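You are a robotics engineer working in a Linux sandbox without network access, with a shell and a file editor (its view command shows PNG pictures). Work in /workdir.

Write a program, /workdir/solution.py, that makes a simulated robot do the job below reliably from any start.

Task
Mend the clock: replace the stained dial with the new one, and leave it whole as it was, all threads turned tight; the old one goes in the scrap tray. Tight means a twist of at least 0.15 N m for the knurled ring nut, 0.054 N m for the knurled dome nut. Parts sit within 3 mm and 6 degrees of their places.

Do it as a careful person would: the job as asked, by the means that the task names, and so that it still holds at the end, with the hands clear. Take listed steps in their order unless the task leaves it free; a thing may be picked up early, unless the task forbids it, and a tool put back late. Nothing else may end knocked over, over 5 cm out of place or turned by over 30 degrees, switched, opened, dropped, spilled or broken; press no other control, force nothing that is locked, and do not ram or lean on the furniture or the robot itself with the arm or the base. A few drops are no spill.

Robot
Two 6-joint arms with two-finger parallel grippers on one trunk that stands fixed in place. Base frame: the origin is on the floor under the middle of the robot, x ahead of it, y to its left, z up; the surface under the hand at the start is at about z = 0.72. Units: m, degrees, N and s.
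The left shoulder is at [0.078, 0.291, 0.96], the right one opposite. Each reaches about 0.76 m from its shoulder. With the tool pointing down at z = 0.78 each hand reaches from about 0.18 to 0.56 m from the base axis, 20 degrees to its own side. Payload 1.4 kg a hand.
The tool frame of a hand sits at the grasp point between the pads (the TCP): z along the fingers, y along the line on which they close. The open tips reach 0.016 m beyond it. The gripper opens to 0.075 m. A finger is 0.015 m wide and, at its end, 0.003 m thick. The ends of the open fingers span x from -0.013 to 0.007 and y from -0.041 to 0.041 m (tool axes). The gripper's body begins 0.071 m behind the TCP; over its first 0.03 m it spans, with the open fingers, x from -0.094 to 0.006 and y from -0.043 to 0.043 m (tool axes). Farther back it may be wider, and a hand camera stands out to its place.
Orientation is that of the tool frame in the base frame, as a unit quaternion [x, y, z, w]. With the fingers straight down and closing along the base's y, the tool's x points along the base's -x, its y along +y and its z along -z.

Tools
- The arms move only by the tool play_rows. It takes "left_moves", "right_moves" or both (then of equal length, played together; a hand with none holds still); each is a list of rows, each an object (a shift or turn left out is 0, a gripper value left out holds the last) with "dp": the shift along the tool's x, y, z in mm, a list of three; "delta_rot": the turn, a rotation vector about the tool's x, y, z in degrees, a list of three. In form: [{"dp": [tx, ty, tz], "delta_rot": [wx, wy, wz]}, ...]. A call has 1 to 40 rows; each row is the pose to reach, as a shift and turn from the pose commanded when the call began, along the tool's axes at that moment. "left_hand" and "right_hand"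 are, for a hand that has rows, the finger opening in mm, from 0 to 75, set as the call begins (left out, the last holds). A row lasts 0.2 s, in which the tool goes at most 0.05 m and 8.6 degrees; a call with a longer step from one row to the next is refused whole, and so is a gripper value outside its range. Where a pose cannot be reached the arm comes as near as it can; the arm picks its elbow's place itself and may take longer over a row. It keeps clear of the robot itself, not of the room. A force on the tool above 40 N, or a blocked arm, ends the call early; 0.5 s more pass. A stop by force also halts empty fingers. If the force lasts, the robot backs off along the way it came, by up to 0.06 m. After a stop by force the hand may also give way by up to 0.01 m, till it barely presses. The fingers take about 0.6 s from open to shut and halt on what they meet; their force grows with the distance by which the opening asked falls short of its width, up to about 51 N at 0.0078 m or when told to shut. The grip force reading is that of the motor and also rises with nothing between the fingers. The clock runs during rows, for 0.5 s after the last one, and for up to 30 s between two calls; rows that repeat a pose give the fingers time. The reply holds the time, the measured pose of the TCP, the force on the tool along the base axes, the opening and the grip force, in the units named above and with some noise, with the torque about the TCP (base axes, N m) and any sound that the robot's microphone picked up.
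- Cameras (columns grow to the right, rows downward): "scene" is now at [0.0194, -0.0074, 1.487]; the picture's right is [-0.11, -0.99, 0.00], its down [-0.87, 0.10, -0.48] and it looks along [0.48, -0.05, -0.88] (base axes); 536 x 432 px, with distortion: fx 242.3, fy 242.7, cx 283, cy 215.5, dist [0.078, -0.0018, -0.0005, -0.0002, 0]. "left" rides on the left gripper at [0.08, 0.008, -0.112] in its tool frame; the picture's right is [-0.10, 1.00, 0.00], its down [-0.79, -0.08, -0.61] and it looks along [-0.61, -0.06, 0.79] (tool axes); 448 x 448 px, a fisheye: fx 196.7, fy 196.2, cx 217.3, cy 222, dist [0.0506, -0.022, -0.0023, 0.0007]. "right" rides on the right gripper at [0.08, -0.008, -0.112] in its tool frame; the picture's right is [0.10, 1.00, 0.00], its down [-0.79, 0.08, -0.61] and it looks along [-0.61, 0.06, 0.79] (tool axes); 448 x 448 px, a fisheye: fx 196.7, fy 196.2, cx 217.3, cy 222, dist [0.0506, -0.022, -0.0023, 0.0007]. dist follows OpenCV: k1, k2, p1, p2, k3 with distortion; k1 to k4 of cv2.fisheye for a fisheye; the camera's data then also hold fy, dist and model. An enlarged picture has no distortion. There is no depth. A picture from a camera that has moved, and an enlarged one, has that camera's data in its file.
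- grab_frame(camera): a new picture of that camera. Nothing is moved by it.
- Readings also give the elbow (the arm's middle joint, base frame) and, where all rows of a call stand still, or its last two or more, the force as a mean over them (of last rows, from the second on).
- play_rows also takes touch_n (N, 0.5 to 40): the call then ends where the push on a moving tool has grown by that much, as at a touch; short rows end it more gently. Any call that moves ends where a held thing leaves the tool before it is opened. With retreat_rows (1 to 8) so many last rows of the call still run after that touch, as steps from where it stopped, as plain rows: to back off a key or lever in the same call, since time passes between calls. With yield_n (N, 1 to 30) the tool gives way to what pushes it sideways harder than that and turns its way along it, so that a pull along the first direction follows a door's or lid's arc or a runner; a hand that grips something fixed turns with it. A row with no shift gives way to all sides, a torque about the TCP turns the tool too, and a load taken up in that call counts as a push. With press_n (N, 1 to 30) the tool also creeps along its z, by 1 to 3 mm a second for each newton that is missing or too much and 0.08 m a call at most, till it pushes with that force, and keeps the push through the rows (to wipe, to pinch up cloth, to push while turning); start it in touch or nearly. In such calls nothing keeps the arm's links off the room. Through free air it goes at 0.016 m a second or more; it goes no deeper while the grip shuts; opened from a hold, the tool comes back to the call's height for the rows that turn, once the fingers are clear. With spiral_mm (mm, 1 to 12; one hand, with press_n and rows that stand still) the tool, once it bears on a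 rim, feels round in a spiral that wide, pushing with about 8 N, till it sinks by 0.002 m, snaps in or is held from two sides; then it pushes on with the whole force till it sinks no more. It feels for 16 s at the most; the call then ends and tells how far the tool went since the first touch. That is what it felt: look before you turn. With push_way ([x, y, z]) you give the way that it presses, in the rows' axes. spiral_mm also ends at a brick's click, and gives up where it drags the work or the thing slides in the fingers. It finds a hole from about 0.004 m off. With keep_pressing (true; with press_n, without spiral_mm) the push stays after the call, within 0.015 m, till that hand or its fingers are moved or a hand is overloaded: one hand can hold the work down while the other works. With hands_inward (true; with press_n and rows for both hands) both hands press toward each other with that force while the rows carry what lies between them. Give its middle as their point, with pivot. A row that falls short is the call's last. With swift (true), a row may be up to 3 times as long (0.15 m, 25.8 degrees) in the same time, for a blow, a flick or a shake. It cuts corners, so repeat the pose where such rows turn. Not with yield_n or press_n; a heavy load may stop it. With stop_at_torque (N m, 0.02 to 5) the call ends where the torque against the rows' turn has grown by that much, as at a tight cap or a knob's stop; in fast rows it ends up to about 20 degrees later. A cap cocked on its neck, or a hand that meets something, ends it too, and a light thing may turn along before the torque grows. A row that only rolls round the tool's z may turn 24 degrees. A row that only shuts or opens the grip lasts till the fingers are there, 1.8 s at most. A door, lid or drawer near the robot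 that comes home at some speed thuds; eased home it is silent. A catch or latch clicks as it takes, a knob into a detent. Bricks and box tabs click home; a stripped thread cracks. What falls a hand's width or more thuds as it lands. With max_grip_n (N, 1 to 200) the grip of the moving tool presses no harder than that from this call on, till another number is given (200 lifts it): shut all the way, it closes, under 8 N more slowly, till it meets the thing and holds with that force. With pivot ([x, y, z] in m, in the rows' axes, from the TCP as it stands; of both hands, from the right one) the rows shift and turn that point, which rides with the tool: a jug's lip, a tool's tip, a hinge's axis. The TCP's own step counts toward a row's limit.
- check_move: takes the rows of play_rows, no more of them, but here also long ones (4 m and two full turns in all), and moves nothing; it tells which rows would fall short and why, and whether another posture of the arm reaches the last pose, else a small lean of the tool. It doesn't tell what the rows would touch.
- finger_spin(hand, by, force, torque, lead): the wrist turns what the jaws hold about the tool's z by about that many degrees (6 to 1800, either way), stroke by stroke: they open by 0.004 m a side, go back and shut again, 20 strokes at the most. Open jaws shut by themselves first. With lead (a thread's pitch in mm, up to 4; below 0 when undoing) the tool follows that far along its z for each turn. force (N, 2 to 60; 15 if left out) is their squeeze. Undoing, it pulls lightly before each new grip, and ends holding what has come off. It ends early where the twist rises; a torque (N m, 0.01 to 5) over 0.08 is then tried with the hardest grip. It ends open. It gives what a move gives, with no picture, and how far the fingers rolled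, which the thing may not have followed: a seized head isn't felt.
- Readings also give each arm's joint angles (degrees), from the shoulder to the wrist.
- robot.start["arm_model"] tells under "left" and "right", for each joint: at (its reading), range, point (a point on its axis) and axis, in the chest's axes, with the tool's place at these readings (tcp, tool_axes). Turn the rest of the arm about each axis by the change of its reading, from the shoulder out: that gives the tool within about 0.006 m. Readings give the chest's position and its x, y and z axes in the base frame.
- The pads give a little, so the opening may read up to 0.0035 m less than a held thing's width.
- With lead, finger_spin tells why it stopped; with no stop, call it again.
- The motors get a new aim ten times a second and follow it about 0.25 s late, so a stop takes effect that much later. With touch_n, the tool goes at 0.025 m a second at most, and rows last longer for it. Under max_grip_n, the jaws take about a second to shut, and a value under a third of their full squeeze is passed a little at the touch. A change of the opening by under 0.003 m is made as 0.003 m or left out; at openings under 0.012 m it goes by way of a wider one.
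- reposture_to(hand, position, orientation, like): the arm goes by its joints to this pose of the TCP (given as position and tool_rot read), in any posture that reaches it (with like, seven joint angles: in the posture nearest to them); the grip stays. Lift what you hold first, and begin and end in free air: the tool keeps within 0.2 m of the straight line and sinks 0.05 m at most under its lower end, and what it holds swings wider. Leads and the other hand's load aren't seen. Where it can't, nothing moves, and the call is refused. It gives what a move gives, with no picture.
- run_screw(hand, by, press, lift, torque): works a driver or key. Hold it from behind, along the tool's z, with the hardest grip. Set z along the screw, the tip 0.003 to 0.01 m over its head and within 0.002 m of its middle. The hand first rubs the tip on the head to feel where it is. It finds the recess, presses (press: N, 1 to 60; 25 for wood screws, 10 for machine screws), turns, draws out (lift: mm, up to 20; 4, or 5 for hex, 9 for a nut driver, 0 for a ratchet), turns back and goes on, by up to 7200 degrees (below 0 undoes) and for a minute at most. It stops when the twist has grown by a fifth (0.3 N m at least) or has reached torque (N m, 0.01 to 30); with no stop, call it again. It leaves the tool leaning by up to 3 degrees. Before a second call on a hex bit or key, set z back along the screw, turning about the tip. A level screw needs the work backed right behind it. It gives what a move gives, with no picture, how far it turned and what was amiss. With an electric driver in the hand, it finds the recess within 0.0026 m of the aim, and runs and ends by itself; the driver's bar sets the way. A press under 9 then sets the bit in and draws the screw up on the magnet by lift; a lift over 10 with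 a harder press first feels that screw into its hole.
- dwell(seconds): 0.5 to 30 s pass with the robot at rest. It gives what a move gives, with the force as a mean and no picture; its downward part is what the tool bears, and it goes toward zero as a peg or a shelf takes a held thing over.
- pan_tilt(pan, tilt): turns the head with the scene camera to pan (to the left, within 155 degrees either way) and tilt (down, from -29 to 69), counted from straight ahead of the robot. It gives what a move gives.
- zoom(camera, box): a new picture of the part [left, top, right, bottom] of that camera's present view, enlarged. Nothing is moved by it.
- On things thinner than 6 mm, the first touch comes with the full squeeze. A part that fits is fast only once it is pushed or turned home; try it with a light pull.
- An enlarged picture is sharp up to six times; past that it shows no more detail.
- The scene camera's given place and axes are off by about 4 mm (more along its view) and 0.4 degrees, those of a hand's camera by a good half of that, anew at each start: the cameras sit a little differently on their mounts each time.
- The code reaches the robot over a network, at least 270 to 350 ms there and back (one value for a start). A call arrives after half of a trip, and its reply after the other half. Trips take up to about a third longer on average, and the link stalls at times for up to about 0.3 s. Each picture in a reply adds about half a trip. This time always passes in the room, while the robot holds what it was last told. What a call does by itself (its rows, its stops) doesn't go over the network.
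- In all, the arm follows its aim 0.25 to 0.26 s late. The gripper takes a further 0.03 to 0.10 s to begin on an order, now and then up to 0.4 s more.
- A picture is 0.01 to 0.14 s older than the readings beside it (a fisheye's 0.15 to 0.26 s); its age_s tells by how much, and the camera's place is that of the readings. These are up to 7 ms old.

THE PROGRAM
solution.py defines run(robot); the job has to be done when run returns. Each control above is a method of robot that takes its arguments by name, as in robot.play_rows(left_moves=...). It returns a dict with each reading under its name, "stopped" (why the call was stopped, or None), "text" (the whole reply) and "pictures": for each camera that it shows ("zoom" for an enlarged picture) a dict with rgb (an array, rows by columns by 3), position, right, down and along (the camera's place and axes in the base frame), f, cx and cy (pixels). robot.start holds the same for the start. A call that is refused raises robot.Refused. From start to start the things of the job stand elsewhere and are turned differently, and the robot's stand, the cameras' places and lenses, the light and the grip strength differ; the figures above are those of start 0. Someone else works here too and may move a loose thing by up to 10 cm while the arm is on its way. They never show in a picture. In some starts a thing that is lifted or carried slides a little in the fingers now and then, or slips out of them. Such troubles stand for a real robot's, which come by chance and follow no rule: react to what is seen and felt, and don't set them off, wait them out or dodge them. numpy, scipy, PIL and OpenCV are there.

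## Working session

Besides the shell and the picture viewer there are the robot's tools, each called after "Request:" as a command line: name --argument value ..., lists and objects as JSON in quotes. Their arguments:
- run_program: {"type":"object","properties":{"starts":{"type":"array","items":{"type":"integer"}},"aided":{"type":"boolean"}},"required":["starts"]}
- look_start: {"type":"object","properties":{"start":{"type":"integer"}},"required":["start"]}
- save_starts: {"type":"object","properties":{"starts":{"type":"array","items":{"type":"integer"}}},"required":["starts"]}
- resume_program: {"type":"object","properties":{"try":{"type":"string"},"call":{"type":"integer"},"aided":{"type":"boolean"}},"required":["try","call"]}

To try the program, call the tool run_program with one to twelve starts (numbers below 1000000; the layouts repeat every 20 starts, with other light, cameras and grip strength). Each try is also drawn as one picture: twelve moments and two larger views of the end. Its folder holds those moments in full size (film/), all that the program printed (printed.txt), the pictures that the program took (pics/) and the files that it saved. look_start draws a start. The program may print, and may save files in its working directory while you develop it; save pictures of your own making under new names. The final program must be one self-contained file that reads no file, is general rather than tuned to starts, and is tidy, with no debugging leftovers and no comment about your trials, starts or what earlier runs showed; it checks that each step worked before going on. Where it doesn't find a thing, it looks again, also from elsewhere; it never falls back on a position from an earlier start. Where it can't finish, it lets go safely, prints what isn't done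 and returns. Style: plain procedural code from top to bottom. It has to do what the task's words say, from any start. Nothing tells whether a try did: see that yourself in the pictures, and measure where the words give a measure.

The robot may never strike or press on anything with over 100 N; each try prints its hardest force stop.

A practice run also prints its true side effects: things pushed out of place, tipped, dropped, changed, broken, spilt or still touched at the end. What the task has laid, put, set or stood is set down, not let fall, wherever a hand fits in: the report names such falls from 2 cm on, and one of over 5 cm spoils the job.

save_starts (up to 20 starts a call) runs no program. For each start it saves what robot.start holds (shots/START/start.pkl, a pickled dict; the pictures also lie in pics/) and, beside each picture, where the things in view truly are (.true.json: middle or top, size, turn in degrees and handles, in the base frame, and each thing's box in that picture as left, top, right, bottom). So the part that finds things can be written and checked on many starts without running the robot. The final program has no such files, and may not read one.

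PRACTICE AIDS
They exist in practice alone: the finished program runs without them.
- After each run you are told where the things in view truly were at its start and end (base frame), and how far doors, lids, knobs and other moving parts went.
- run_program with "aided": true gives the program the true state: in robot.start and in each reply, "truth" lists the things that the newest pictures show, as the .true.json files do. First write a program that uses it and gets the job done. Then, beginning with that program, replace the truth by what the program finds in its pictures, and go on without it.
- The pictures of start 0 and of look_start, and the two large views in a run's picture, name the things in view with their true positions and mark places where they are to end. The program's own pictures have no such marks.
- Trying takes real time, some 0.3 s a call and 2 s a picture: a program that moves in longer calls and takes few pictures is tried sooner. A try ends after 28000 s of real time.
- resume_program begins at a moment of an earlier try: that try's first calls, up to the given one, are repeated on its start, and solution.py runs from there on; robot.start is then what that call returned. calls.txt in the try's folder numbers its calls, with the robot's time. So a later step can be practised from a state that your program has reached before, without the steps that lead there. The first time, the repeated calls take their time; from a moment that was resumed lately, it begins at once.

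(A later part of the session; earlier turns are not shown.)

```bash
cd /workdir/dev; cat p3_scene.py p7_main.py
```

```text
# ---------------------------------------------------------------- the table as the head sees it

AREA = level(0.42, 0, 0, -90)       # middle of the part of the table that the hands can reach
CELL = 2.5 * MM
GAZES = ((0, 60), (18, 55), (-18, 55), (0, 68), (0, 48))      # pan and tilt of the head


def take_overview():
    S.overview = call("grab_frame", camera="scene")["pictures"]["scene"]
    S.head = camera_pose(S.overview) @ shift(z=S.nearer)


def top_view(height):
    """The overview as seen from straight above at this height, and the base's x, y, z of each pixel."""
    points = apply(AREA, grid(0.55, CELL, height)[80:-90])
    return sample(S.overview, inv(S.head), points).astype(np.float32), points


def find_rims(height):
    """Poses at which a square gold rim seems to lie at this height, the likeliest first."""
    view, points = top_view(height)
    gold = cv2.GaussianBlur(goldness(view), (0, 0), 0.8)
    yaws, square, scores = np.arange(0, 90, 6), grid(0.075, CELL), []
    for yaw in yaws:
        total = 0
        for side in range(4):
            x, y, _ = np.moveaxis(apply(turn(z=-yaw - 90 * side), square), 2, 0)
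            rim, inside = (np.exp(-((y - at) / CELL) ** 2) * (np.abs(x) < 0.042) for at in (0.053, 0.043))
            contrast = cv2.filter2D(gold, -1, rim / rim.sum() - inside / inside.sum())
            total = total + np.sqrt(np.clip(contrast, 0, 0.3))
        scores.append(total)
    best, which, poses = np.max(scores, axis=0), np.argmax(scores, axis=0), []
    for _ in range(8):
        _, score, _, (column, row) = cv2.minMaxLoc(best)
        if score > 0.6:
            poses.append(level(*points[row, column], yaws[which[row, column]] - 90))
        cv2.circle(best, (column, row), int(0.07 / CELL), 0, -1)
    return poses


def greenness(rgb):
    return np.log(rgb + 12.0) @ (-1, 2, -1)


def redness(rgb):
    return (rgb[..., 0] - np.maximum(rgb[..., 1], rgb[..., 2])) / (rgb[..., 0] + 20)


def describe_dial(picture, pose):
    """Whether the green onyx shows around a dial, and whether its face has brown stains."""
    points = grid(66 * MM, MM)
    rgb, radius = sample(picture, pose, points), norm(points, axis=2)
    table = np.median(greenness(sample(S.overview, pose, ring(0.14, count=90)[None])))
    border = np.percentile(greenness(rgb[np.abs(points).max(axis=2) > 63.5 * MM]), 30) - table
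    face = rgb[(radius > 22 * MM) & (radius < 42 * MM)] + 12.0
    brown = np.log(face[:, 0] / face[:, 2])
    stains = np.mean(brown > np.median(brown) + 0.25)
    say('   dial n%d border %.2f stains %.2f' % (S.n, border, stains), (S.head @ pose)[:3, 3] * 1000, 'tilt %.1f' % tilt_of(S.head @ pose))
    return "mounted" if border > 0.15 else "loose", "stained" if stains > 0.12 else "new"


def read_dial(picture, guess):
    """Pose in the camera of a dial that lies about there, any way round and maybe tilted; None if there is none."""
    yaws = [quarter + off for quarter in (0, 90, 180, 270) for off in (-8, -4, 0, 4, 8)]
    best, most = None, 14
    for tilt in sorted(product(range(-40, 41, 10), repeat=2), key=norm)[:49]:
        pose, score = match_face(picture, guess @ turn(*tilt), 20 * MM, yaws, (0.98, 1.02))
        pose, ticks = fit_ticks(picture, pose) if score > 0.3 else (pose, 0)
        if ticks > most:
            best, most = pose, ticks
        if most > 35:
            break
    say('   ticks', most, tilt)
    return best


def find_dial(kind):
    """The mounted, the stained or the new dial; the mounted one also shows how far off the head's camera sits."""
    for guess in find_rims(TABLE + 26 * MM):
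        pose = inv(S.head) @ guess @ shift(z=-8 * MM)
        picture = zoom("scene", apply(pose, ring(85 * MM)))
        pose = None if picture is None else read_dial(picture, pose)
        kinds = () if pose is None else describe_dial(picture, pose)
        if kind in kinds:
            z = MOUNTED if "mounted" in kinds else TABLE + PLATE
            if kind == "mounted":
                S.nearer += (z - (S.head @ pose)[2, 3]) / S.head[2, 2]
                take_overview()
            elif tilt_of(S.head @ pose) > 3:
                return S.head @ pose
            ray = S.head[:3, :3] @ pose[:3, 3]
            return level(*(S.head[:3, 3] + ray * (z - S.head[2, 3]) / ray[2]), heading(S.head @ pose))
    return None


def find_tray():
    view, points = top_view(TABLE + 16 * MM)
    red = cv2.morphologyEx((redness(view) > 0.45).astype(np.uint8), cv2.MORPH_OPEN, np.ones((3, 3)))
    for outline in cv2.findContours(red, cv2.RETR_EXTERNAL, cv2.CHAIN_APPROX_NONE)[0]:
        (column, row), sides, angle = cv2.minAreaRect(outline)
        if all(0.15 < side * CELL < 0.21 for side in sides) and cv2.contourArea(outline) > 0.8 * np.prod(sides):
            return level(*points[int(row), int(column), :2], TABLE + 4 * MM, -angle)
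    return None


def on_case(point):
    return np.abs(apply(inv(S.clock), point)[:2]).max() < 70 * MM


def behind(eye, points, z):
    """Where the lines of sight from an eye to these points pass a height over the clock's face, in the clock's frame."""
    rays = points - eye
    return apply(inv(S.clock), eye + rays * (MOUNTED + z - eye[2]) / rays[..., 2:])[..., :2]


def picture_clock():
    """An enlarged picture of the clock with a dial on it, and the pose of that dial in the camera."""
    pose = inv(S.head) @ S.clock
    picture = zoom("scene", apply(pose, ring(0.11)))
    if picture is None:
        raise Trouble("the clock is out of sight")
    return picture, track_dial(picture, pose, 8 * MM)[0]


def scour(part, tile, span, least, picture, pose, before=()):
    """Score and pose of a part on a square tile, whose pose in the picture's camera is given; 0 and None if it is not there."""
    if picture is None:
        return 0, None
    scores, yaws = likeness(part, span, picture, pose, before)
    points, eye = apply(tile, grid(span, MM)), (tile @ inv(pose))[:3, 3]
    for z in (0, 12 * MM, 25 * MM):
        scores[norm(behind(eye, points, z), axis=2) < 11 * MM] = 0
    if tile is not S.clock:
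        scores[np.abs(behind(eye, points, 0)).max(axis=2) < 62 * MM] = 0
    for other in S.parts:
        if other is not part and other.pose is not None:
            scores[norm(points - other.pose[:3, 3], axis=2) < 14 * MM] = 0
    at = np.unravel_index(scores.argmax(), scores.shape)
    say('   tile', part.name, 'n%d %.2f' % (S.n, scores[at]), points[at].round(3) * 1000)
    return (scores[at], level(*points[at], heading(tile) + yaws[at])) if scores[at] > least else (0, None)


def find_part(part):
    """A part that lies on the clock beside the shaft, or on the table around the clock."""
    finds = [scour(part, S.clock, 66 * MM, 0.62, *picture_clock(), S.portrait)]
    for x, y in product((-0.2, 0, 0.2), (-0.145, 0.055)):
        tile = raised(S.clock @ shift(x, y), TABLE)
        pose = inv(S.head) @ tile
        finds.append(scour(part, tile, 105 * MM, 0.76, zoom("scene", apply(pose, ring(125 * MM + part.blade))), pose))
    return max(finds, key=lambda find: find[0])[1]


def turn_head(pan, tilt):
    if norm(np.subtract(S.reply["head pan, tilt"], (pan, tilt))) > 1:
        call("pan_tilt", pan=pan, tilt=tilt)
        S.overview = None
    if S.overview is None:
        take_overview()


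def search(what, finder):
    """Run a finder on overviews, with the head turned several ways, until it gives something."""
    for gaze in GAZES:
        turn_head(*gaze)
        found = finder()
        if found is not None:
            return found
    raise Trouble("the %s is nowhere to be seen" % what)


def find_clock():
    S.clock = search("clock", lambda: find_dial("mounted"))
    S.gaze = S.reply["head pan, tilt"]


def learn_veins():
    """Picture the bare case from where the head last measured the clock."""
    turn_head(*S.gaze)
    top = inv(S.head) @ S.clock @ shift(z=-PLATE)
    picture = zoom("scene", apply(top, ring(0.1)))
    if picture is None:
        raise Trouble("the case is out of sight")
    S.veins = veins(picture, top, VEINED)


def find_case():
    """Follow the bare case by its veins, should it have been moved."""
    turn_head(*S.gaze)
    top = inv(S.head) @ S.clock @ shift(z=-PLATE)
    picture = zoom("scene", apply(top, ring(0.2)))
    if picture is None:
        raise Trouble("the case is out of sight")
    for reach, swing in ((0.11, 4), (5 * MM, 0.3)):
        score, top = max((match_veins(picture, top @ turn(z=step * swing), reach) for step in range(-8, 9)),
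                         key=lambda found: found[0])
    found = S.head @ top @ shift(z=PLATE)
    say('   case n%d %.2f' % (S.n, score), miss(found, S.clock) * [1e3, 1e3, 1e3, 57.3, 57.3, 57.3])
    if score > 0.6 and norm(miss(found, S.clock) * (1, 1, 1, 0, 0, 0.1)) > 3 * MM:
        S.clock = found


def clearance(taken=None):
    """For each pixel of the top view: how far the nearest thing or table edge is, and where the pixel lies."""
    view, points = top_view(TABLE)
    view = cv2.GaussianBlur(view, (0, 0), 1.0) + 10
    light = view.mean(axis=2)
    tint = view / light[..., None]
    near = np.abs(norm(points[..., :2] - S.clock[:2, 3], axis=2) - 0.14) < 0.03
    bare = norm(tint - np.median(tint[near], axis=0), axis=2) < 0.12
    bare &= np.abs(np.log(light / np.median(light[near]))) < 0.45
    for pose, half in ((S.dial, 0.07), (S.clock, 0.08), (S.tray, 0.09)):
        under = np.abs(apply(inv(pose), points)[..., :2]).max(axis=2) < half
        bare[under] = pose is taken and pose is S.dial
    return cv2.distanceTransform(np.pad(bare, 1).astype(np.uint8), cv2.DIST_L2, 5)[1:-1, 1:-1] * CELL, points


# ---------------------------------------------------------------- the job

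def share_work():
    """Choose the working hand and places for the parts, and measure that hand's camera over the bare table."""
    choose_arm(S.arms.values())
    travel(S.arm, hold(S.clock, ABOVE + 10 * MM))
    look(S.arm, S.clock, 30 * MM)
    choose_arm([S.arm])
    S.reckoning, S.planned = None, S.clock
    for part in S.parts:
        if part.pose is None:
            choose_spot(part)
    for part in S.parts:
        travel(S.arm, hold(part.spot, 0.09), gap=75 * MM)
        if calibrate_eye(S.arm):
            return
    raise Trouble("the hand's camera does not make out its fingers")


def survey():
    stand_back()
    find_clock()
    S.portrait = picture_clock()
    S.dial = search("new dial", lambda: find_dial("new"))
    S.tray = search("scrap tray", find_tray)
    share_work()
    S.faced = True


def regain_clock():
    """Measure the clock's place anew, and share the work out again if it has been moved."""
    stand_back()
    find_clock()
    if norm(S.clock[:2, 3] - S.planned[:2, 3]) > 20 * MM:
        share_work()


def look_over():
    """Picture the clock with its new dial, so that a part that falls on it later will stand out."""
    regain_clock()
    S.portrait = picture_clock()


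def persist(step, *things):
    """Run a step; after a mishap free the hands, look at the clock anew and take the step up again."""
    for attempt in range(7):
        try:
            if attempt and S.faced:
                regain_clock()
            return step(*things)
        except Trouble as trouble:
            print("Mishap: %s." % trouble)
            say('MISHAP', S.n, trouble)
            for arm in sorted(S.arms.values(), key=gripping, reverse=True):
                with suppress(Trouble):
                    let_go(arm)
    raise Trouble("too many mishaps")


def begin(robot):
    vars(S).update(robot=robot, reply=robot.start, lenses=robot.start["pictures"], heard="", overview=None,
                   arms={hand: make_arm(robot.start, hand) for hand in ("left", "right")},
                   parts=make_parts(), faced=False, reckoning=None, nearer=0.0, tried=[])


def list_steps():
    steps = [("find the things", survey)]
    steps += [("take the %s off" % part.name, take_off, part) for part in S.parts]
    steps += [("scrap the stained dial", scrap_dial), ("fit the new dial", fit_dial), ("look it over", look_over)]
    steps += [("put the %s back" % part.name, put_back, part) for part in S.parts[::-1]]
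    return steps + [("clear the hands", stand_back)]


def run(robot):
    begin(robot)
    steps = list_steps()
    for number, (what, *step) in enumerate(steps):
        try:
            persist(*step)
        except (Trouble, robot.Refused) as trouble:
            print("Stopped: %s.\nNot done: %s." % (trouble, "; ".join(left[0] for left in steps[number:])))
            with suppress(Trouble, robot.Refused):
                stand_back()
            return
        print("Done: %s." % what)
```

```bash
cd /workdir/dev; cat p4_work.py
```

```text
# ---------------------------------------------------------------- reaching, carrying and letting go
# Heights are counted from the face of the dial on the clock.

DEPTH = 2 * MM                # the finger ends stay this far over a gripped part's underside
SHAFT = 31 * MM               # height of the shaft's tip
ABOVE = 50 * MM               # a height at which the finger ends clear everything on the clock
CARRY = MOUNTED + SHAFT + 14 * MM       # base z at which a thing is carried clear of the shaft


def hold(pose, z, yaw=0.0, pitch=None):
    """Pose of finger ends that straddle the axis of a frame; at yaw 0 the camera is on its -y side."""
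    return pose @ level(0, 0, z, 90 + yaw) @ DOWN @ turn(y=-(S.pitch if pitch is None else pitch))


def height(arm):
    return where(arm)[2, 3] - MOUNTED


def reaches(arm, yaw, pitch):
    """Whether a hand gets over the shaft at this yaw with room to spare."""
    out = (S.clock[:3, 3] - arm.points[0]) * (1, 1, 0)
    return posture(arm, shift(*out * 8 * MM / norm(out)) @ hold(S.clock, ABOVE + 10 * MM, yaw, pitch)) is not None


def choose_arm(arms):
    """The arm, lean of the tool and range of yaw that turn things on the shaft best."""
    arms = sorted(arms, key=lambda arm: norm(arm.points[0] - S.clock[:3, 3]))
    for least, pitch, arm in product((180, 110), range(0, 16, 2), arms):
        span = [0, 0]
        for end, step in ((0, -6), (1, 6)):
            while abs(span[end]) < 220 and reaches(arm, span[end] + step, pitch):
                span[end] += step
        if span[1] - span[0] > least and span[0] < -12 and span[1] > 12:
            S.arm, S.pitch, S.span = arm, pitch, (span[0] + 6, span[1] - 6)
            return
    raise Trouble("neither hand reaches the clock")


def crowding(goal):
    """How badly a hand at this pose crowds the case, its plinth, the tray, the parts and what stands behind."""
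    points = apply(goal, BULK)
    over = points[:, 2] - TABLE
    boxes = [(S.clock @ shift(y=-6 * MM), 76 * MM, SLAB + 2 * MM), (S.clock, 15 * MM, 75 * MM)]
    boxes += [(part.pose, 12 * MM + part.blade, part.height + 4 * MM) for part in S.parts
              if part.pose is not None and norm(part.pose[:2, 3] - goal[:2, 3]) > 5 * MM]
    boxes += [] if on_case(goal[:3, 3]) else [(S.clock @ shift(y=-76 * MM), (76 * MM, 6 * MM), 38 * MM)]
    boxes += [(S.tray, 85 * MM, 30 * MM)] if norm(goal[:2, 3] - S.tray[:2, 3]) > 0.08 else []
    cost = 0.0
    for pose, half, top in boxes:
        room = (np.abs(apply(inv(pose), points)[:, :2]) - half).max(axis=1)
        cost += (np.clip(1 - room / (12 * MM), 0, 3) * (over < top)).max() * 2
    behind = apply(inv(S.clock), points)[:, 1] - 0.4 * over - 0.11
    return cost + max(behind.max(), 0) / 0.04 + 5 * (over[BULK[:, 2] < 0] < 12 * MM).any()


def retries(goal):
    """How often a grip at about this pose has been tried before."""
    return sum(norm(miss(goal, tried) * (40, 40, 40, 4, 4, 4)) < 1 for tried in S.tried)


def choose_spot(part, *grips):
    """A bare place near the clock for a part, within reach of the working arm and of each further (arm, grip)."""
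    room, points = clearance()
    for other in S.parts:
        for y in (0, other.blade) if other is not part and other.spot is not None else ():
            taken = norm(points - apply(other.spot, (0, y, 0)), axis=2) - (0 if y else other.width / 2)
            room = np.minimum(room, np.maximum(taken - 0.004, 0))
    local = apply(inv(S.clock), points)
    cost = 0.3 * norm(local[..., :2], axis=2) + 0.15 * norm(points[..., :2] - S.arm.points[0][:2], axis=2)
    cost += (local[..., 1] > 0.05) + 0.3 * np.maximum(0.28 - points[..., 0], 0) - np.minimum(room, 0.05)
    for index in np.argsort(cost, axis=None)[:6000:15]:
        for yaw in (0, 45, -45, 90, -90) if room.flat[index] > 0.028 else ():
            spot = level(*points.reshape(-1, 3)[index], heading(S.clock) + yaw)
            tip = norm(points - apply(spot, (0, part.blade, 0)), axis=2).argmin()
            if room.flat[tip] > 0.018 and crowding(hold(spot, 0)) < 0.1 and all(
                    posture(arm, spot @ shift(0, y, z) @ grip) is not None
                    for arm, grip in ((S.arm, hold(np.eye(4), 0)), *grips) for y, z in ((-0.012, 0), (0.012, 0.09))):
                part.spot = spot
                return
    raise Trouble("there is no room to lay the %s down" % part.name)


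def home(arm, goal, dial=None, side=2 * MM, up=1.2 * MM):
    """Hop onto a pose from above until the finger ends are on it; with a dial, as measured on that dial."""
    for attempt in range(10):
        error = miss(goal, where(arm))
        if attempt or norm(error[:2]) > side or abs(error[2]) > up:
            move(arm, shift(z=7 * MM) @ goal, goal, step=4 * MM)
            learn_sag(arm, 0.4)
        if dial is not None:
            look(arm, dial)
        error = miss(goal, where(arm))
        leeway, resting = 1 + 0.15 * attempt, pull_up(arm) < -3.5
        dbg('home', attempt, str((error[:3] / MM).round(1)), arm=arm)
        if norm(error[:2]) < side * leeway and -up * leeway - resting * 2 * MM < error[2] < up * leeway:
            return
    raise Trouble("the %s hand does not get to its place" % arm.name)


def rise(arm):
    """Get clear of everything: with a load straight up, else back along the fingers."""
    pose = where(arm)
    if arm.held is not None:
        back = (0, 0, max(CARRY - (pose @ arm.held)[2, 3], 0))
    else:
        back = pose[:3, 2] / pose[2, 2] * max(CARRY - pose[2, 3], 0)
    if back[2] > 3 * MM:
        move(arm, shift(*back) @ pose, step=9 * MM)
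        if norm(miss(shift(*back) @ pose, where(arm))[:3]) > 6 * MM:
            learn_sag(arm, 0.7)
            fingers(arm, None, 2)


def land(arm, goal):
    """Sink to a pose, and on if need be, until something bears the hand; then ease off to a light touch."""
    for depth in range(3, 110, 4):
        before = where(arm)[2, 3]
        move(arm, shift(z=-depth * MM) @ goal, step=3 * MM)
        if where(arm)[2, 3] > before - 1.6 * MM or pull_up(arm) < -8:
            break
    dbg('land', depth, arm=arm)
    press(arm, 2)


def release(arm, room):
    fingers(arm, arm.gap + room)
    arm.held = None


def set_down(arm, place):
    """Carry the held thing to a level place and leave it there."""
    goal = place @ inv(arm.held)
    travel(arm, shift(z=CARRY - place[2, 3]) @ goal, pace=0.7, load=arm.held)
    move(arm, shift(z=16 * MM) @ goal, step=15 * MM)
    land(arm, goal)
    dbg('down', arm=arm)
    release(arm, 14 * MM)
    move(arm, shift(z=26 * MM) @ goal, step=6 * MM)


def let_go(arm):
    """Lay a carried thing down, or ease off whatever else the fingers grip, and get clear."""
    if arm.held is not None and gripping(arm):
        with suppress(Trouble):
            set_down(arm, arm.refuge)
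    if gripping(arm):
        with suppress(Trouble):
            land(arm, where(arm))
    else:
        press(arm, 0)
    release(arm, 10 * MM)
    rise(arm)


# ---------------------------------------------------------------- taking the parts off

def swing(arm, heights, yaws, wait=0, end=(), **options):
    """Turn the fingers about the shaft between two yaws while their height changes, after so many rows of waiting."""
    count = int(abs(yaws[1] - yaws[0]) / 14) + 1
    goals = [hold(S.clock, np.interp(share, np.linspace(0, 1, len(heights)), heights), np.interp(share, (0, 1), yaws))
             for share in np.arange(1, count + 1) / count]
    return play(arm, [arm.want] * wait + line(arm, goals + list(end), spin=15), swift=True, **options)


def holding(arm, part):
    return abs(arm.gap - part.width + 1.2 * MM) < 2.2 * MM


def grip_part(arm, part, newtons):
    fingers(arm, 0, 6, max_grip_n=newtons)
    if not holding(arm, part):
        raise Trouble("the %s is not between the fingers" % part.name)


def come_over(yaw=0.0, gap=None):
    """Bring the working hand over the shaft and correct its reckoning there."""
    arm = S.arm
    if S.reckoning is not None:
        arm.error, arm.offset = S.reckoning
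    travel(arm, hold(S.clock, ABOVE + 10 * MM, yaw), gap)
    look(arm, S.clock, 12 * MM if S.reckoning is not None else 30 * MM)
    S.reckoning = arm.error, arm.offset


def loosen(arm, part, wide):
    """Break a nut loose with the hardest grip and a slow turn."""
    z, first = part.seat + DEPTH, S.span[0]
    for _ in range(5):
        home(arm, hold(S.clock, z, first), S.clock, side=1.2 * MM, up=1 * MM)
        grip_part(arm, part, 200)
        move(arm, hold(S.clock, z, first + 45), spin=3)
        free = holding(arm, part) and twisting(arm) < 0.11
        dbg('loosen', part.name)
        swing(arm, (z + 6 * MM,), (first + 45, first), wait=3, gap=wide)
        if free:
            return
    raise Trouble("the %s does not loosen" % part.name)


def threaded(arm):
    """Whether a light pull fails to lift the nut in the fingers."""
    start = where(arm)
    for lift in range(8, 21, 3):
        move(arm, shift(z=lift * MM) @ start, step=4 * MM)
        gain = (where(arm)[2, 3] - start[2, 3]) / MM
        dbg('tug', lift, gain, S.what)
        if gain > 4 and pull_up(arm) < 8:
            return False
        if pull_up(arm) > 4.5 + gain:
            break
    return True


def unscrew(part):
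    """Undo a nut stroke by stroke until it comes up with the fingers."""
    arm, (first, last) = S.arm, S.span
    wide, z = part.width + 8 * MM, part.seat + DEPTH
    come_over(first)
    move(arm, hold(S.clock, ABOVE - 5 * MM, first), gap=wide)
    look(arm, S.clock)
    loosen(arm, part, wide)
    for stroke in range(30):
        home(arm, hold(S.clock, z, first), S.clock if stroke % 3 == 0 else None, up=1.5 * MM)
        swing(arm, (z, z + 5 * MM), (first, last), wait=5, gap=0, max_grip_n=30)
        dbg('turned', stroke, part.name)
        if not holding(arm, part):
            raise Trouble("the %s is not between the fingers" % part.name)
        if not threaded(arm):
            return
        z = min(z + part.lead * (last - first) / 360, part.seat + DEPTH + 6 * part.lead)
        swing(arm, (z + 6 * MM,), (last, first), wait=3, end=[hold(S.clock, z + up * MM, first) for up in (3, 0)], gap=wide)
        learn_sag(arm, 0.4)
    raise Trouble("the %s does not come off" % part.name)


def tug(part, limit):
    """Pull on a clock hand, harder by steps up to this force; tells whether it has come free."""
    arm, z = S.arm, part.seat + DEPTH
    come_over(gap=part.width + 10 * MM)
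    move(arm, hold(S.clock, ABOVE - 10 * MM))
    look(arm, S.clock)
    home(arm, hold(S.clock, z), S.clock)
    grip_part(arm, part, 200)
    before = height(arm)
    for lift in range(8, 80, 4):
        move(arm, hold(S.clock, z + lift * MM), step=3 * MM)
        dbg('pull', lift, before / MM, 'case')
        if height(arm) > before + 5 * MM and pull_up(arm) < 8:
            return True
        if height(arm) > before + 5 * MM or pull_up(arm) > limit:
            break
    move(arm, hold(S.clock, z), step=4 * MM)
    release(arm, 10 * MM)
    rise(arm)
    return False


def hold_down(arm):
    """Press the shut fingers on the dial beside the shaft, leaning away from it."""
    side = 0 if arm.name == "left" else 180
    goal = hold(S.clock @ turn(z=side) @ shift(-31 * MM) @ turn(y=-45), 0, side, 0)
    make_way(arm)
    travel(arm, shift(z=70 * MM) @ goal, gap=0)
    look(arm, S.clock, 30 * MM)
    move(arm, shift(z=25 * MM) @ goal)
    look(arm, S.clock)
    home(arm, shift(z=8 * MM) @ goal, S.clock, up=3 * MM)
    land(arm, goal)
    press(arm, 22)
    dbg('holder', 'case', arm=arm)


def pull(part):
    """Pull a clock hand off; if it sits tighter than the clock is heavy, the other hand holds the clock down."""
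    if tug(part, 9.5):
        return
    helper = next(arm for arm in S.arms.values() if arm is not S.arm)
    hold_down(helper)
    free = tug(part, 32)
    dbg('holder', 'case', arm=helper)
    move(helper, where(helper), step=3 * MM)
    rise(helper)
    rest(helper)
    if not free:
        raise Trouble("the %s does not come off" % part.name)


def spot_part(arm, part, span, swing):
    """Measure where a part lies, near where it is thought to."""
    guess, part.pose = part.pose, None
    seen = see_part(arm, part, guess, span, swing, 0.22 + 4.5 * span)
    if seen is None:
        raise Trouble("the %s is not where it was" % part.name)
    found = where(arm) @ seen
    part.pose = level(*found[:2, 3], guess[2, 3], heading(found))


def park(arm, part):
    set_down(arm, part.spot)
    part.pose = part.spot
    spot_part(arm, part, 15 * MM, 21)
    dbg('parked', part.name, arm=arm)
    rise(arm)


def seek(part):
    """Look for a lost part with the head, then with the hands' cameras around its place; None if none sees it lying."""
    stand_back()
    turn_head(*S.gaze)
    found = find_part(part)
    for x, y in product((-65 * MM, 65 * MM), repeat=2):
        tile = level(*(part.spot[:3, 3] + (x, y, 0)), -90)
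        goal = hold(tile @ shift(y=60 * MM), 0.11, 0, 0)
        arms = [arm for arm in (S.arm, *S.arms.values()) if posture(arm, goal) is not None]
        if found is None and arms and crowding(goal) < 1:
            make_way(arms[0])
            travel(arms[0], goal, gap=75 * MM)
            pose = inv(where(arms[0]) @ arms[0].eye) @ tile
            found = scour(part, tile, 70 * MM, 0.76, zoom(arms[0].name, apply(pose, ring(0.09 + part.blade))), pose)[1]
    return found


def take_off(part):
    """Get a part onto the table: from the shaft, or from wherever it has fallen."""
    if part.handled:
        part.pose = seek(part)
    part.handled = True
    if part.pose is None:
        make_way(S.arm)
        (unscrew if part.lead else pull)(part)
        S.arm.held, S.arm.refuge = inv(hold(np.eye(4), DEPTH)), part.spot
        park(S.arm, part)
    elif on_case(part.pose[:3, 3]):
        shift_part(part)
```

```bash
cd /workdir/dev; cat p5_dial.py p6_back.py
```

```text
# ---------------------------------------------------------------- swapping the dials

WALL = 53 * MM                # from a dial's middle to the middle of its rim
RIM_GRIPS = [hold(turn(z=wall) @ shift(WALL), 5.5 * MM * abs(np.sin(np.radians(pitch))), yaw, pitch)
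             for wall in (0, 90, 180, 270) for yaw in (0, 180) for pitch in (0, 12, -12, 24, -24, 36)]


def lifted(dial):
    return raised(dial, CARRY + max(dial[2, 3] - MOUNTED, 0))


def grip_costs(arm, dial):
    """For each way to take a dial by its rim, how awkward it is at this place; infinite if out of reach."""
    costs = []
    for grip in RIM_GRIPS:
        ends = [posture(arm, pose @ grip) for pose in (lifted(dial), dial)]
        if any(q is None for q in ends):
            costs.append(np.inf)
        else:
            stretch = np.interp(np.degrees(ends[0][2]), (20, 40, 50), (4, 0.3, 0))
            stretch += max(0, 14 - min(slack(arm, q) for q in ends)) / 10
            costs.append(crowding(dial @ grip) + 0.5 * retries(dial @ grip) + stretch + tilt_of(grip) / 40)
    return np.array(costs)


def best_carry(source, goals):
    """The cheapest (cost, arm, grip, goal) that takes a dial from the source to one of the goals."""
    best = (np.inf, None, None, None)
    for arm in S.arms.values():
        first = grip_costs(arm, source)
        for goal in goals if np.isfinite(first).any() else ():
            costs = first + grip_costs(arm, goal)
            if costs.min() < best[0]:
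                best = (costs.min(), arm, RIM_GRIPS[costs.argmin()], goal)
    return best


def choose_stopover(dial, goals):
    """The cost and pose of a bare place at which to lay a dial down, so that another grip brings it to a goal."""
    room, points = clearance(dial)
    worth = np.minimum(room, 0.09) - 0.1 * norm(points[..., :2] - (0.38, 0.15), axis=2)
    worth[apply(inv(S.clock), points)[..., 1] > 0.08] = -1
    best = (np.inf, None)
    for _ in range(5):
        index = np.unravel_index(worth.argmax(), worth.shape)
        for yaw in range(0, 360, 45) if room[index] > 0.07 else ():
            stop = level(*points[index][:2], TABLE + PLATE, heading(S.clock) + yaw)
            edge = apply(inv(stop), points)[..., :2]
            if room[np.abs(edge).max(axis=2) < 0.056].min() > 0.012:
                cost = best_carry(stop, goals)[0]
                cost += best_carry(dial, [stop])[0] if cost < best[0] else 0
                best = (cost, stop) if cost < best[0] else best
        worth[norm(points - points[index], axis=2) < 0.06] = -1
    return best


def plan_carry(dial, goals):
    """The arm, grip and place of a dial's next carry, and whether that place is a goal and no mere stopover."""
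    cost, arm, grip, goal = best_carry(dial, goals)
    if cost > 2:
        detour, stop = choose_stopover(dial, goals)
        say('stopover', cost, detour)
        if detour < cost:
            return (*best_carry(dial, [stop])[1:], False)
    if arm is None:
        raise Trouble("no grip reaches the dial")
    say('carry', cost, arm.name, grip[:3, 3], grip[:3, 2])
    return arm, grip, goal, True


def check_dial(arm):
    """Measure how the dial now sits in the fingers."""
    seen = see_dial(arm, where(arm) @ arm.held) if gripping(arm) else None
    if seen is None:
        raise Trouble("the dial is not in the fingers")
    say('   held n%d' % S.n, (miss(inv(arm.held) @ seen, np.eye(4)) * [1e3, 1e3, 1e3, 57.3, 57.3, 57.3]).round(1))
    arm.held = seen


def take_dial(arm, dial, grip, refuge):
    """Lift a dial by its rim."""
    S.tried.append(dial @ grip)
    make_way(arm)
    travel(arm, lifted(dial) @ grip, gap=22 * MM)
    look(arm, dial, 30 * MM)
    move(arm, dial @ shift(z=18 * MM) @ grip, step=15 * MM)
    look(arm, dial)
    home(arm, shift(z=(2 if tilt_of(dial) else 6) * MM) @ dial @ grip, dial, side=2.5 * MM, up=2 * MM)
    if not tilt_of(dial):
        land(arm, shift(z=3 * MM) @ dial @ grip)
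    fingers(arm, 0, 6, max_grip_n=45)
    dbg('dial gripped', 'stained dial', 'new dial', arm=arm)
    if not gripping(arm):
        raise Trouble("the dial's rim is not between the fingers")
    arm.held, arm.refuge, S.faced = inv(grip), refuge, False
    move(arm, shift(z=14 * MM) @ dial @ grip, step=3 * MM)
    move(arm, lifted(dial) @ grip, level(*lifted(dial)[:3, 3], heading(dial)) @ grip, step=8 * MM)
    dbg('dial up', 'stained dial', 'new dial', 'case', arm=arm)
    check_dial(arm)


def scrap_dial():
    """Lift the stained dial off and lay it in the tray."""
    for _ in range(4):
        stand_back()
        S.tray = search("scrap tray", find_tray)
        if S.faced:
            find_clock()
        old = S.clock if S.faced else search("stained dial", lambda: find_dial("stained"))
        if np.abs(apply(inv(S.tray), old[:3, 3])[:2]).max() < 32 * MM and not tilt_of(old):
            return learn_veins()
        arm, grip, goal, _ = plan_carry(old, [S.tray @ level(0, 0, PLATE, yaw) for yaw in (0, 90, 180, 270)])
        goal = goal @ shift(*(-0.1 * grip[:2, 3]))
        take_dial(arm, old, grip, goal)
        set_down(arm, goal)
        dbg('dial laid', 'stained dial', arm=arm)
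        rise(arm)
    raise Trouble("the stained dial does not get into the tray")


def lower(arm, place, within, wiggle=0.0):
    """Sink the held thing until it is this near to a place; where it catches, rub it to and fro across the shaft."""
    def offset():
        return apply(inv(place) @ where(arm), arm.held[:3, 3])

    def pose(depth, aside=(0, 0), yaw=0.0):
        return place @ level(*aside, max(lowest, 0) - depth, yaw) @ inv(arm.held)

    lowest, rubs = offset()[2], 0
    while rubs < (3 if offset()[2] < within else 10 if offset()[2] < within + 2 * MM else 24):
        before = offset()
        if not rubs:
            move(arm, pose(7 * MM), step=2.5 * MM)
            way, reach = np.degrees(np.arctan2(-offset()[1], -offset()[0])), 4 * MM
        else:
            aside, yaw = apply(turn(z=way), (reach, 0, 0))[:2], wiggle * (-1) ** rubs
            move(arm, pose(4 * MM), pose(4 * MM, aside, yaw), pose(6 * MM, aside, yaw), step=2 * MM)
            way, reach = way + 206, np.clip(reach + (7 * MM - norm((offset() - before)[:2])) / 3, 3 * MM, 12 * MM)
        dbg('lower', rubs, '%.0f' % (reach / MM), str(offset().round(4) / MM), S.what, arm=arm)
        lowest, rubs = (offset()[2], 0) if offset()[2] < lowest - 2.5 * MM else (lowest, rubs + 1)
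    move(arm, pose(5 * MM), step=2 * MM)
    dbg('lowered', str(offset().round(4) / MM), S.what, arm=arm)
    if offset()[2] > within + 2.5 * MM or norm(offset()[:2]) > 6 * MM:
        raise Trouble("the hole does not find the shaft")


def insert_dial(arm):
    """Bring the held dial over the shaft and down onto the case, with the pin in its hole."""
    over = raised(S.clock, CARRY)
    travel(arm, over @ inv(arm.held), pace=0.7, load=arm.held)
    check_dial(arm)
    aside = -(inv(arm.held) @ arm.eye)[:3, 3] * (0.15, 0.15, 0)
    for steps in range(1, 5):
        if look_past_dial(arm, 30 * MM):
            break
        move(arm, over @ shift(*aside * steps) @ shift(z=6 * MM * steps) @ inv(arm.held))
    else:
        raise Trouble("the case is out of sight")
    for _ in range(4):
        home(arm, over @ shift(z=-3 * MM) @ inv(arm.held), side=1.5 * MM, up=2 * MM)
        check_dial(arm)
        look_past_dial(arm, 10 * MM)
        dbg('hover', 'new dial', 'case', arm=arm)
        if norm(miss(over, where(arm) @ arm.held)[:2]) < 2 * MM:
            break
    lower(arm, S.clock, 2 * MM, 3)
    press(arm, 1)
    release(arm, 14 * MM)
    rise(arm)


def dial_seated():
    """Whether the working hand sees a dial that lies on the case as flat and as low as the old one did."""
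    arm = S.arm
    make_way(arm)
    arm.error, arm.offset = S.reckoning
    travel(arm, hold(S.clock, ABOVE + 10 * MM))
    seen = see_dial(arm, S.clock, 12 * MM)
    if seen is None:
        return False
    off = miss(where(arm) @ seen, S.clock)
    dbg('seated?', 'new dial', str((off * [1e3, 1e3, 1e3, 57.3, 57.3, 57.3]).round(1)))
    return off[2] < 4 * MM and np.degrees(norm(off[3:5])) < 1.4


def fit_dial():
    """Put the new dial on the case, by way of a stopover if no one grip will do."""
    for _ in range(4):
        stand_back()
        find_case()
        dial = search("new dial", lambda: find_dial("new"))
        S.dial = S.dial if on_case(dial[:3, 3]) or tilt_of(dial) else dial
        arm, grip, goal, direct = plan_carry(dial, [S.clock])
        take_dial(arm, dial, grip, S.dial if direct else goal)
        if direct:
            insert_dial(arm)
            S.faced = dial_seated()
        else:
            set_down(arm, goal)
            rise(arm)
        if S.faced:
            S.dial = S.clock
            return
    raise Trouble("the new dial does not lie flat on the case")


# ---------------------------------------------------------------- putting the parts back

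def flush(pitch):
    """Height of the finger ends' middle when their lower edge rests on something."""
    return 6 * MM * abs(np.sin(np.radians(pitch)))


def cramping(goal, part):
    """How far the fingers, open around a part on the dial, reach into the rim or the ring nut."""
    ends = [(x * MM, side * (part.width / 2 + y * MM), 0) for x, y, side in product((-6, 0, 6), (2, 8), (1, -1))]
    points = apply(inv(S.clock) @ goal, ends)[:, :2]
    return max(np.abs(points).max() - WALL + 4 * MM, 15 * MM - norm(points, axis=1).min(), 0)


def choose_grip(part):
    """The best arm and grip for a lying part, and whether that grip also serves at the shaft."""
    best = (np.inf,)
    for arm, pitch, yaw in product(S.arms.values(), {S.pitch, 0, 15, 25, 35}, range(-180, 180, 15)):
        askew = bool(part.blade) and abs(yaw) > 15
        serves = arm is S.arm and pitch == S.pitch and not askew and (not part.blade or S.span[0] < yaw < S.span[1])
        cost = (0 if serves else 1) + abs(pitch - S.pitch) / 40 + abs(yaw) / (150 if part.blade and serves else 2000)
        goal = hold(part.pose, 0, yaw, pitch)
        cost += crowding(goal) + 1.1 * retries(goal) + (askew and abs(yaw) < 165)
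        cost += cramping(goal, part) / MM if on_case(goal[:3, 3]) else 0
        if cost < best[0] and all(posture(arm, raised(goal, z)) is not None for z in (goal[2, 3], CARRY)):
            best = (cost, arm, pitch, yaw, serves)
    if len(best) == 1:
        raise Trouble("no hand reaches the %s" % part.name)
    _, arm, pitch, yaw, serves = best
    say('grip', part.name, '%.2f' % best[0], arm.name, pitch, yaw, serves)
    if not part.blade:
        part.pose, yaw = part.pose @ turn(z=yaw), 0
    return arm, hold(np.eye(4), flush(pitch), yaw, pitch), serves


def straddle_on_table(arm, part, grip):
    """Stand the open fingers on the table on both sides of a part; tells how far ahead of their middle it lies."""
    travel(arm, raised(part.pose, CARRY) @ grip, gap=75 * MM)
    spot_part(arm, part, 40 * MM, 15)
    move(arm, raised(part.pose, CARRY) @ grip, gap=part.width + 18 * MM)
    move(arm, shift(z=22 * MM) @ part.pose @ grip, step=15 * MM)
    spot_part(arm, part, 15 * MM, 9)
    goal = part.pose @ grip
    for attempt in range(5):
        if attempt:
            move(arm, shift(z=9 * MM) @ goal, step=3 * MM)
        land(arm, goal)
        if not attempt or where(arm)[2, 3] < goal[2, 3]:
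            trust(arm, raised(where(arm), goal[2, 3]))
        spot_part(arm, part, 9 * MM, 6)
        error = miss(part.pose @ grip, where(arm))[:3] * (1, 1, 0)
        along, across, _ = error @ goal[:3, :3]
        dbg('landed', part.name, along / MM, across / MM, arm=arm)
        if abs(across) < 3 * MM and abs(along) < (1.6 + 0.4 * attempt) * MM:
            break
        goal = shift(*0.6 * error) @ goal
    return along


def straddle_on_clock(arm, part, grip):
    """Bring the open fingers down on both sides of a part that has fallen on the dial."""
    goal = part.pose @ grip
    travel(arm, shift(z=ABOVE) @ goal, gap=part.width + 9 * MM)
    look(arm, S.clock, 30 * MM)
    for z in (ABOVE - 10 * MM, 16 * MM, DEPTH):
        home(arm, shift(z=z) @ goal, S.clock, up=2 * MM)
    return 0.0


def fetch(arm, part, grip):
    """Pick a part up with the finger ends flush with its underside, so that its height in the hand is known."""
    S.tried.append(part.pose @ grip)
    make_way(arm)
    try:
        along = (straddle_on_clock if on_case(part.pose[:3, 3]) else straddle_on_table)(arm, part, grip)
    finally:
        pose, part.pose = part.pose, None
    grip_part(arm, part, 45)
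    arm.held, arm.refuge = shift(along) @ inv(grip), part.spot
    move(arm, shift(z=20 * MM) @ pose @ grip, step=5 * MM)
    dbg('fetched', part.name, arm=arm)
    rise(arm)


def shift_part(part):
    """Move a part from where it lies badly to a good place on the table."""
    arm, grip, _ = choose_grip(part)
    choose_spot(part, (arm, grip))
    fetch(arm, part, grip)
    park(arm, part)


def check_part(arm, part):
    """Measure how the part now sits in the fingers; a nut that hardly shows counts as sitting as it did."""
    seen = see_part(arm, part, where(arm) @ arm.held, 6 * MM, 15, 0.3)
    if not holding(arm, part) or seen is None and part.blade:
        raise Trouble("the %s does not sit right in the fingers" % part.name)
    arm.held = arm.held if seen is None else seen


def put_on(part, z, yaw, within):
    """Bring the held part over the shaft and down it to this height."""
    arm, place = S.arm, S.clock @ level(0, 0, z, yaw)
    come_over(yaw + heading(inv(arm.held)) - 90)
    check_part(arm, part)
    home(arm, raised(place, MOUNTED + SHAFT + 6 * MM) @ inv(arm.held), S.clock, side=1.3 * MM, up=2 * MM)
    lower(arm, place, within)
    dial = see_dial(arm, S.clock)
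    say('   on shaft n%d' % S.n, None if dial is None else (inv(dial) @ arm.held)[:3, 3] / MM)
    if dial is None or norm((inv(dial) @ arm.held)[:2, 3]) > 4 * MM:
        raise Trouble("the %s has gone down beside the shaft" % part.name)


def push_on(part):
    """Slide the held clock hand down its pipe, pointing at 12, and press it home."""
    arm, place = S.arm, S.clock @ shift(z=part.seat)
    S.heard = ""
    put_on(part, part.seat, 0, 2.5 * MM)
    goal, arm.held = place @ inv(arm.held), None
    for higher in (0, 3 * MM):
        if higher and "snap" not in S.heard:
            release(arm, 6 * MM)
            home(arm, shift(z=higher) @ goal, S.clock)
            grip_part(arm, part, 200)
        for newtons in range(8, 32, 5):
            if "snap" not in S.heard:
                press(arm, newtons)
                dbg('press', newtons, part.name)
        move(arm, where(arm), step=4 * MM)
    release(arm, 10 * MM)
    move(arm, hold(S.clock, ABOVE - 10 * MM), step=6 * MM)
    look(arm, S.clock)
    dbg('pushed', part.name)
    if "snap" not in S.heard or not points_at_twelve(part):
        raise Trouble("the %s does not sit right" % part.name)


def points_at_twelve(part):
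    place = S.clock @ shift(z=part.seat)
    seen = see_part(S.arm, part, place, 6 * MM, 21, 0.3)
    return seen is not None and abs(heading(inv(place) @ where(S.arm) @ seen)) < 4


def turn_in(arm, grip, z, yaws, **options):
    """Turn a nut slowly about the shaft; grip is the pose of the finger ends on it."""
    count = int(abs(yaws[1] - yaws[0]) / 6.5) + 1
    goals = [S.clock @ level(0, 0, z, yaw) @ grip for yaw in np.linspace(*yaws, count + 1)[1:]]
    return move(arm, *goals, spin=7, **options)


def yaw_of(arm):
    return S.span[0] + (heading(inv(S.clock) @ where(arm)) - 90 - S.span[0] + 60) % 360 - 60


def start_thread(part):
    """Set the held nut on its thread and turn until it has caught."""
    arm, (first, last) = S.arm, S.span
    z = part.seat + 6 * part.lead
    for _ in range(6):
        put_on(part, z, last, 0.8 * MM)
        turn_in(arm, inv(arm.held), z - 3 * MM, (last, first))
        dbg('started', part.name)
        if threaded(arm) and holding(arm, part):
            part.threaded, arm.held = z, None
            return
        rise(arm)
    raise Trouble("the %s does not catch its thread" % part.name)


def tighten(arm, part, z, idle):
    """Turn on in small steps with the hardest grip until the twist has been well over what is asked."""
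    fingers(arm, 0, 3, max_grip_n=200)
    firm = 0.0
    for yaw in np.arange(yaw_of(arm), S.span[0] + 3, -3)[:16]:
        turn_in(arm, hold(np.eye(4), DEPTH), z, (yaw, yaw - 3))
        dbg('tighten', yaw, yaw_of(arm), part.name)
        call("dwell", seconds=0.5)
        firm += max(0, (twisting(arm) - idle) / part.tight - 1)
        say('   twist %.2f firm %.2f' % (twisting(arm), firm))
        if firm > 1.2 and holding(arm, part):
            return True
    return False


def screw_home(part):
    """Run a started nut down stroke by stroke and tighten it."""
    arm, (first, last) = S.arm, S.span
    wide, idle = part.width + 8 * MM, [0.06]
    if height(arm) > ABOVE:
        come_over(last, wide)
    for stroke in range(25):
        z = max(part.threaded - part.lead * (last - yaw_of(arm)) / 360, part.seat)
        swing(arm, (z + DEPTH + 5 * MM,), (yaw_of(arm), last), wait=3, gap=wide,
              end=[hold(S.clock, z + DEPTH + up * MM, last) for up in (3, 0)])
        learn_sag(arm, 0.3)
        home(arm, hold(S.clock, z + DEPTH, last), S.clock if stroke % 3 == 0 else None, up=1.5 * MM)
        part.threaded = None
        grip_part(arm, part, 30)
        part.threaded = z
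        reply = turn_in(arm, hold(np.eye(4), DEPTH), z - 1 * MM, (last, first), stop_at_torque=0.03 + 0.3 * part.tight)
        dbg('stroke', stroke, yaw_of(arm), part.name)
        if not reply["stopped"]:
            idle.append(twisting(arm))
        elif tighten(arm, part, z, max(0.07, np.median(idle))):
            dbg('tight', '%.3f' % np.median(idle), part.name)
            release(arm, 10 * MM)
            rise(arm)
            return
    part.threaded = None
    raise Trouble("the %s does not get tight" % part.name)


def put_back(part):
    """Take a part from wherever it is now and make it fast on the shaft."""
    if part.threaded is None:
        if part.pose is None:
            take_off(part)
        if not choose_grip(part)[2]:
            shift_part(part)
        fetch(S.arm, part, choose_grip(part)[1])
        (start_thread if part.lead else push_on)(part)
    if part.lead:
        screw_home(part)
    part.spot = None
```

```bash
cd /workdir; cat dev/lw.py; cat dev/f.sh; cat dev/ed.py; cat dev/dev_hooks.py; ls runs | tail -30
```

```text
import sys,re
# compact view of hover / lowering in a dbg.txt
lo,hi=int(sys.argv[2]),int(sys.argv[3]); n=0
for l in open('/workdir/runs/%s/dbg.txt'%sys.argv[1],errors='ignore'):
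    m=re.search(r' n(\d+) ',l); n=int(m.group(1)) if m else n
    if not lo<=n<=hi: continue
    v=re.findall(r'\[([^\]]*)\]',l)
    if l.startswith('lower'):
        print('(%s,%s,%s|%.0f)'%(*v[3].split(),float(v[2].split(',')[2])),end=' n%d %s\n'%(n,l[l.find('yaw'):-1]) if l.startswith('lowered') else ' ')
    elif l.startswith('home'): print('h[%s,%s,%s]'%tuple(v[3].split()),end=' ')
    elif l.startswith(('MISHAP','##','   on shaft','press','pushed','started','   see','   veins')) or 'heard' in l: print(re.sub(' +',' ',re.sub(r'lag6 \S+|tilt \[[^\]]*\]','',l))[:140].rstrip())
#!/bin/sh
# f.sh run_dir lo hi [cols]
awk -v a=$2 -v b=$3 '{if(match($0,/ n[0-9]+ /)){n=substr($0,RSTART+2,RLENGTH-3)+0}; if(n>=a&&n<=b)print}' /workdir/runs/$1/dbg.txt | sed -e 's/lag6 [-0-9.]* //' -e 's/tilt \[[^]]*\] //' -e 's/  */ /g' | cut -c1-${4:-150}
def sub(f,a,b,cnt=1):
    s=open(f).read(); assert a in s,(f,a); open(f,'w').write(s.replace(a,b,cnt))
def between(f,a,b,new):
    s=open(f).read(); i=s.index(a); j=s.index(b,i) if b else len(s); open(f,'w').write(s[:i]+new+s[j:])


# ======== dev only
import pickle, json, os, sys, traceback, copy
np.set_printoptions(precision=2, suppress=True, linewidth=200)
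class _Log:
    f=open('log.pkl','wb')
    def append(self,e):
        e[3].pop('portrait',None)
        if 'look_past_dial' not in e[4]: e[3].pop('veins',None)
        pickle.dump(e,self.f); self.f.flush()
LOG=_Log()
_call=call
def snapshot():
    return copy.deepcopy({k:v for k,v in vars(S).items() if k not in ('robot','lenses','picture','reply','dbg','overview','first','dummy')})
def call(name, **kw):
    r=_call(name,**kw)
    S.n=getattr(S,'n',0)+1
    LOG.append((name,copy.deepcopy(kw),r,snapshot(),[f.name for f in traceback.extract_stack()[:-1] if f.filename.endswith('solution.py')][2:]))
    if 'left_position' in r:
        ex=[l for l in r['text'].split('\n') if not l.startswith(('left_','right_','chest','head','time_s')) and 'joints allow' not in l]
        if ex: say('   [%d %s]'%(S.n,name),[x[:150] for x in ex])
    return r
def checkpoint(name):
    say('== checkpoint',name,'call',S.n)
    d=snapshot(); d['lenses']=S.lenses; d['reply']=S.reply; d['first']=getattr(S,'first',None)
    pickle.dump(d,open('ck_%s.pkl'%name,'wb'))
def restore(robot,path):
    vars(S).update(pickle.load(open(path,'rb'))); S.robot=robot; S.overview=None; S.heard=''
def truth(name,r=None):
    for t in (r or S.reply).get('truth',[]):
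        if t['name']==name and 'centre' in t: return t
def st(arm,tag='',ref=None):
    ref=S.clock if ref is None else ref
    P=inv(ref)@where(arm); r=S.reply
    print('%-10s n=%d t=%.0f'%(tag,S.n,r['time_s']),'tip',P[:3,3]/MM,'z',np.degrees(P[:2,2]),'yaw %.1f'%wrap(heading(P)-90),'gap %.1f'%(arm.gap/MM),'grip',r[arm.name+'_grip_force'],'F',r[arm.name+'_force'],'Tz',r[arm.name+'_torque'][2])
def run(robot):
    try: main(robot)
    except Exception as e:
        say(traceback.format_exc(limit=-4)); print('EXC',repr(e))
def snap(arm,half=22*MM,at=(0,0,0)):
    return zoom(arm.name,apply(inv(arm.eye)@shift(*at),np.vstack([ring(half,-8*MM),ring(half,8*MM)])))
037_start50
037_start52
037_start54
037_start56
037_start58
037_start59
038_start100
038_start101
038_start102
038_start103
038_start104
038_start105
038_start106
038_start107
038_start108
038_start109
038_start110
038_start117
039_start103
039_start104
039_start106
039_start111
039_start112
039_start113
039_start114
039_start115
039_start116
039_start118
039_start119
039_start123
```

```bash
cd /workdir; grep -n "MISHAP\|^## " runs/039_start103/log.txt 2>/dev/null | head -30; ls runs/039_start103 | head -30
```

```text
calls.txt
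ck_0.pkl
ck_1.pkl
ck_10.pkl
ck_11.pkl
ck_12.pkl
ck_2.pkl
ck_3.pkl
ck_4.pkl
ck_5.pkl
ck_6.pkl
ck_7.pkl
ck_8.pkl
ck_9.pkl
dbg.txt
film
film.png
log.pkl
pics
printed.txt
solution.py
```

```bash
cd /workdir; for s in 103 115 123; do echo == $s; grep -n "MISHAP\|^== check" runs/039_start$s/dbg.txt | tr '\n' ';' | sed 's/== checkpoint//g'; echo; done; cat dev/e_common.py
```

```text
== 103
1: 0 call 0;10: 1 call 14;70: 2 call 87;89: 3 call 113;110: 4 call 140;185: 5 call 231;207: 6 call 263;255: 7 call 317;259: 8 call 322;383: 9 call 469;424: 10 call 516;497:MISHAP 593 the hole does not find the shaft;554:MISHAP 673 the minute hand does not sit right;685:MISHAP 851 the hole does not find the shaft;729: 11 call 916;812: 12 call 1024;
== 115
1: 0 call 0;8: 1 call 13;68: 2 call 86;82: 3 call 106;116: 4 call 158;180: 5 call 234;200: 6 call 264;257: 7 call 328;261: 8 call 333;335: 9 call 427;375: 10 call 476;411: 11 call 518;438:MISHAP 549 the dome nut has gone down beside the shaft;520: 12 call 665;
== 123
1: 0 call 0;10: 1 call 14;71: 2 call 90;85: 3 call 110;133: 4 call 177;195: 5 call 256;215: 6 call 288;255: 7 call 334;259: 8 call 339;339: 9 call 446;393: 10 call 505;428: 11 call 547;459:MISHAP 582 the dome nut has gone down beside the shaft;547: 12 call 706;
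def say(*a): print(*a,file=DBG,flush=True)
DBG=open('dbg.txt','w')
def dbg(tag,*more,arm=None):
    arm=arm or S.arm; P=inv(S.clock)@where(arm); r=S.reply; ex=[]
    for m in more:
        t=isinstance(m,str) and [t for t in r.get('truth',[]) if m in t['name'] and 'centre' in t]
        ex.append('%s yaw %s tilt %s z %s'%(t[0]['centre'][:2],t[0]['yaw'],t[0]['tilt'],t[0]['foot_top_z'][0]) if t else '%.1f'%m if isinstance(m,float) else str(m))
    say('%s n%d t%.0f'%(tag,S.n,r['time_s']),(P[:3,3]/MM).round(1),'tilt',np.degrees(P[:2,2]).round(1),'gap %.1f'%(arm.gap/MM),'F',r[arm.name+'_force'],'T','%.2f'%twisting(arm),'lag6 %.1f'%np.degrees(arm.aim-arm.q)[5],*ex)
```

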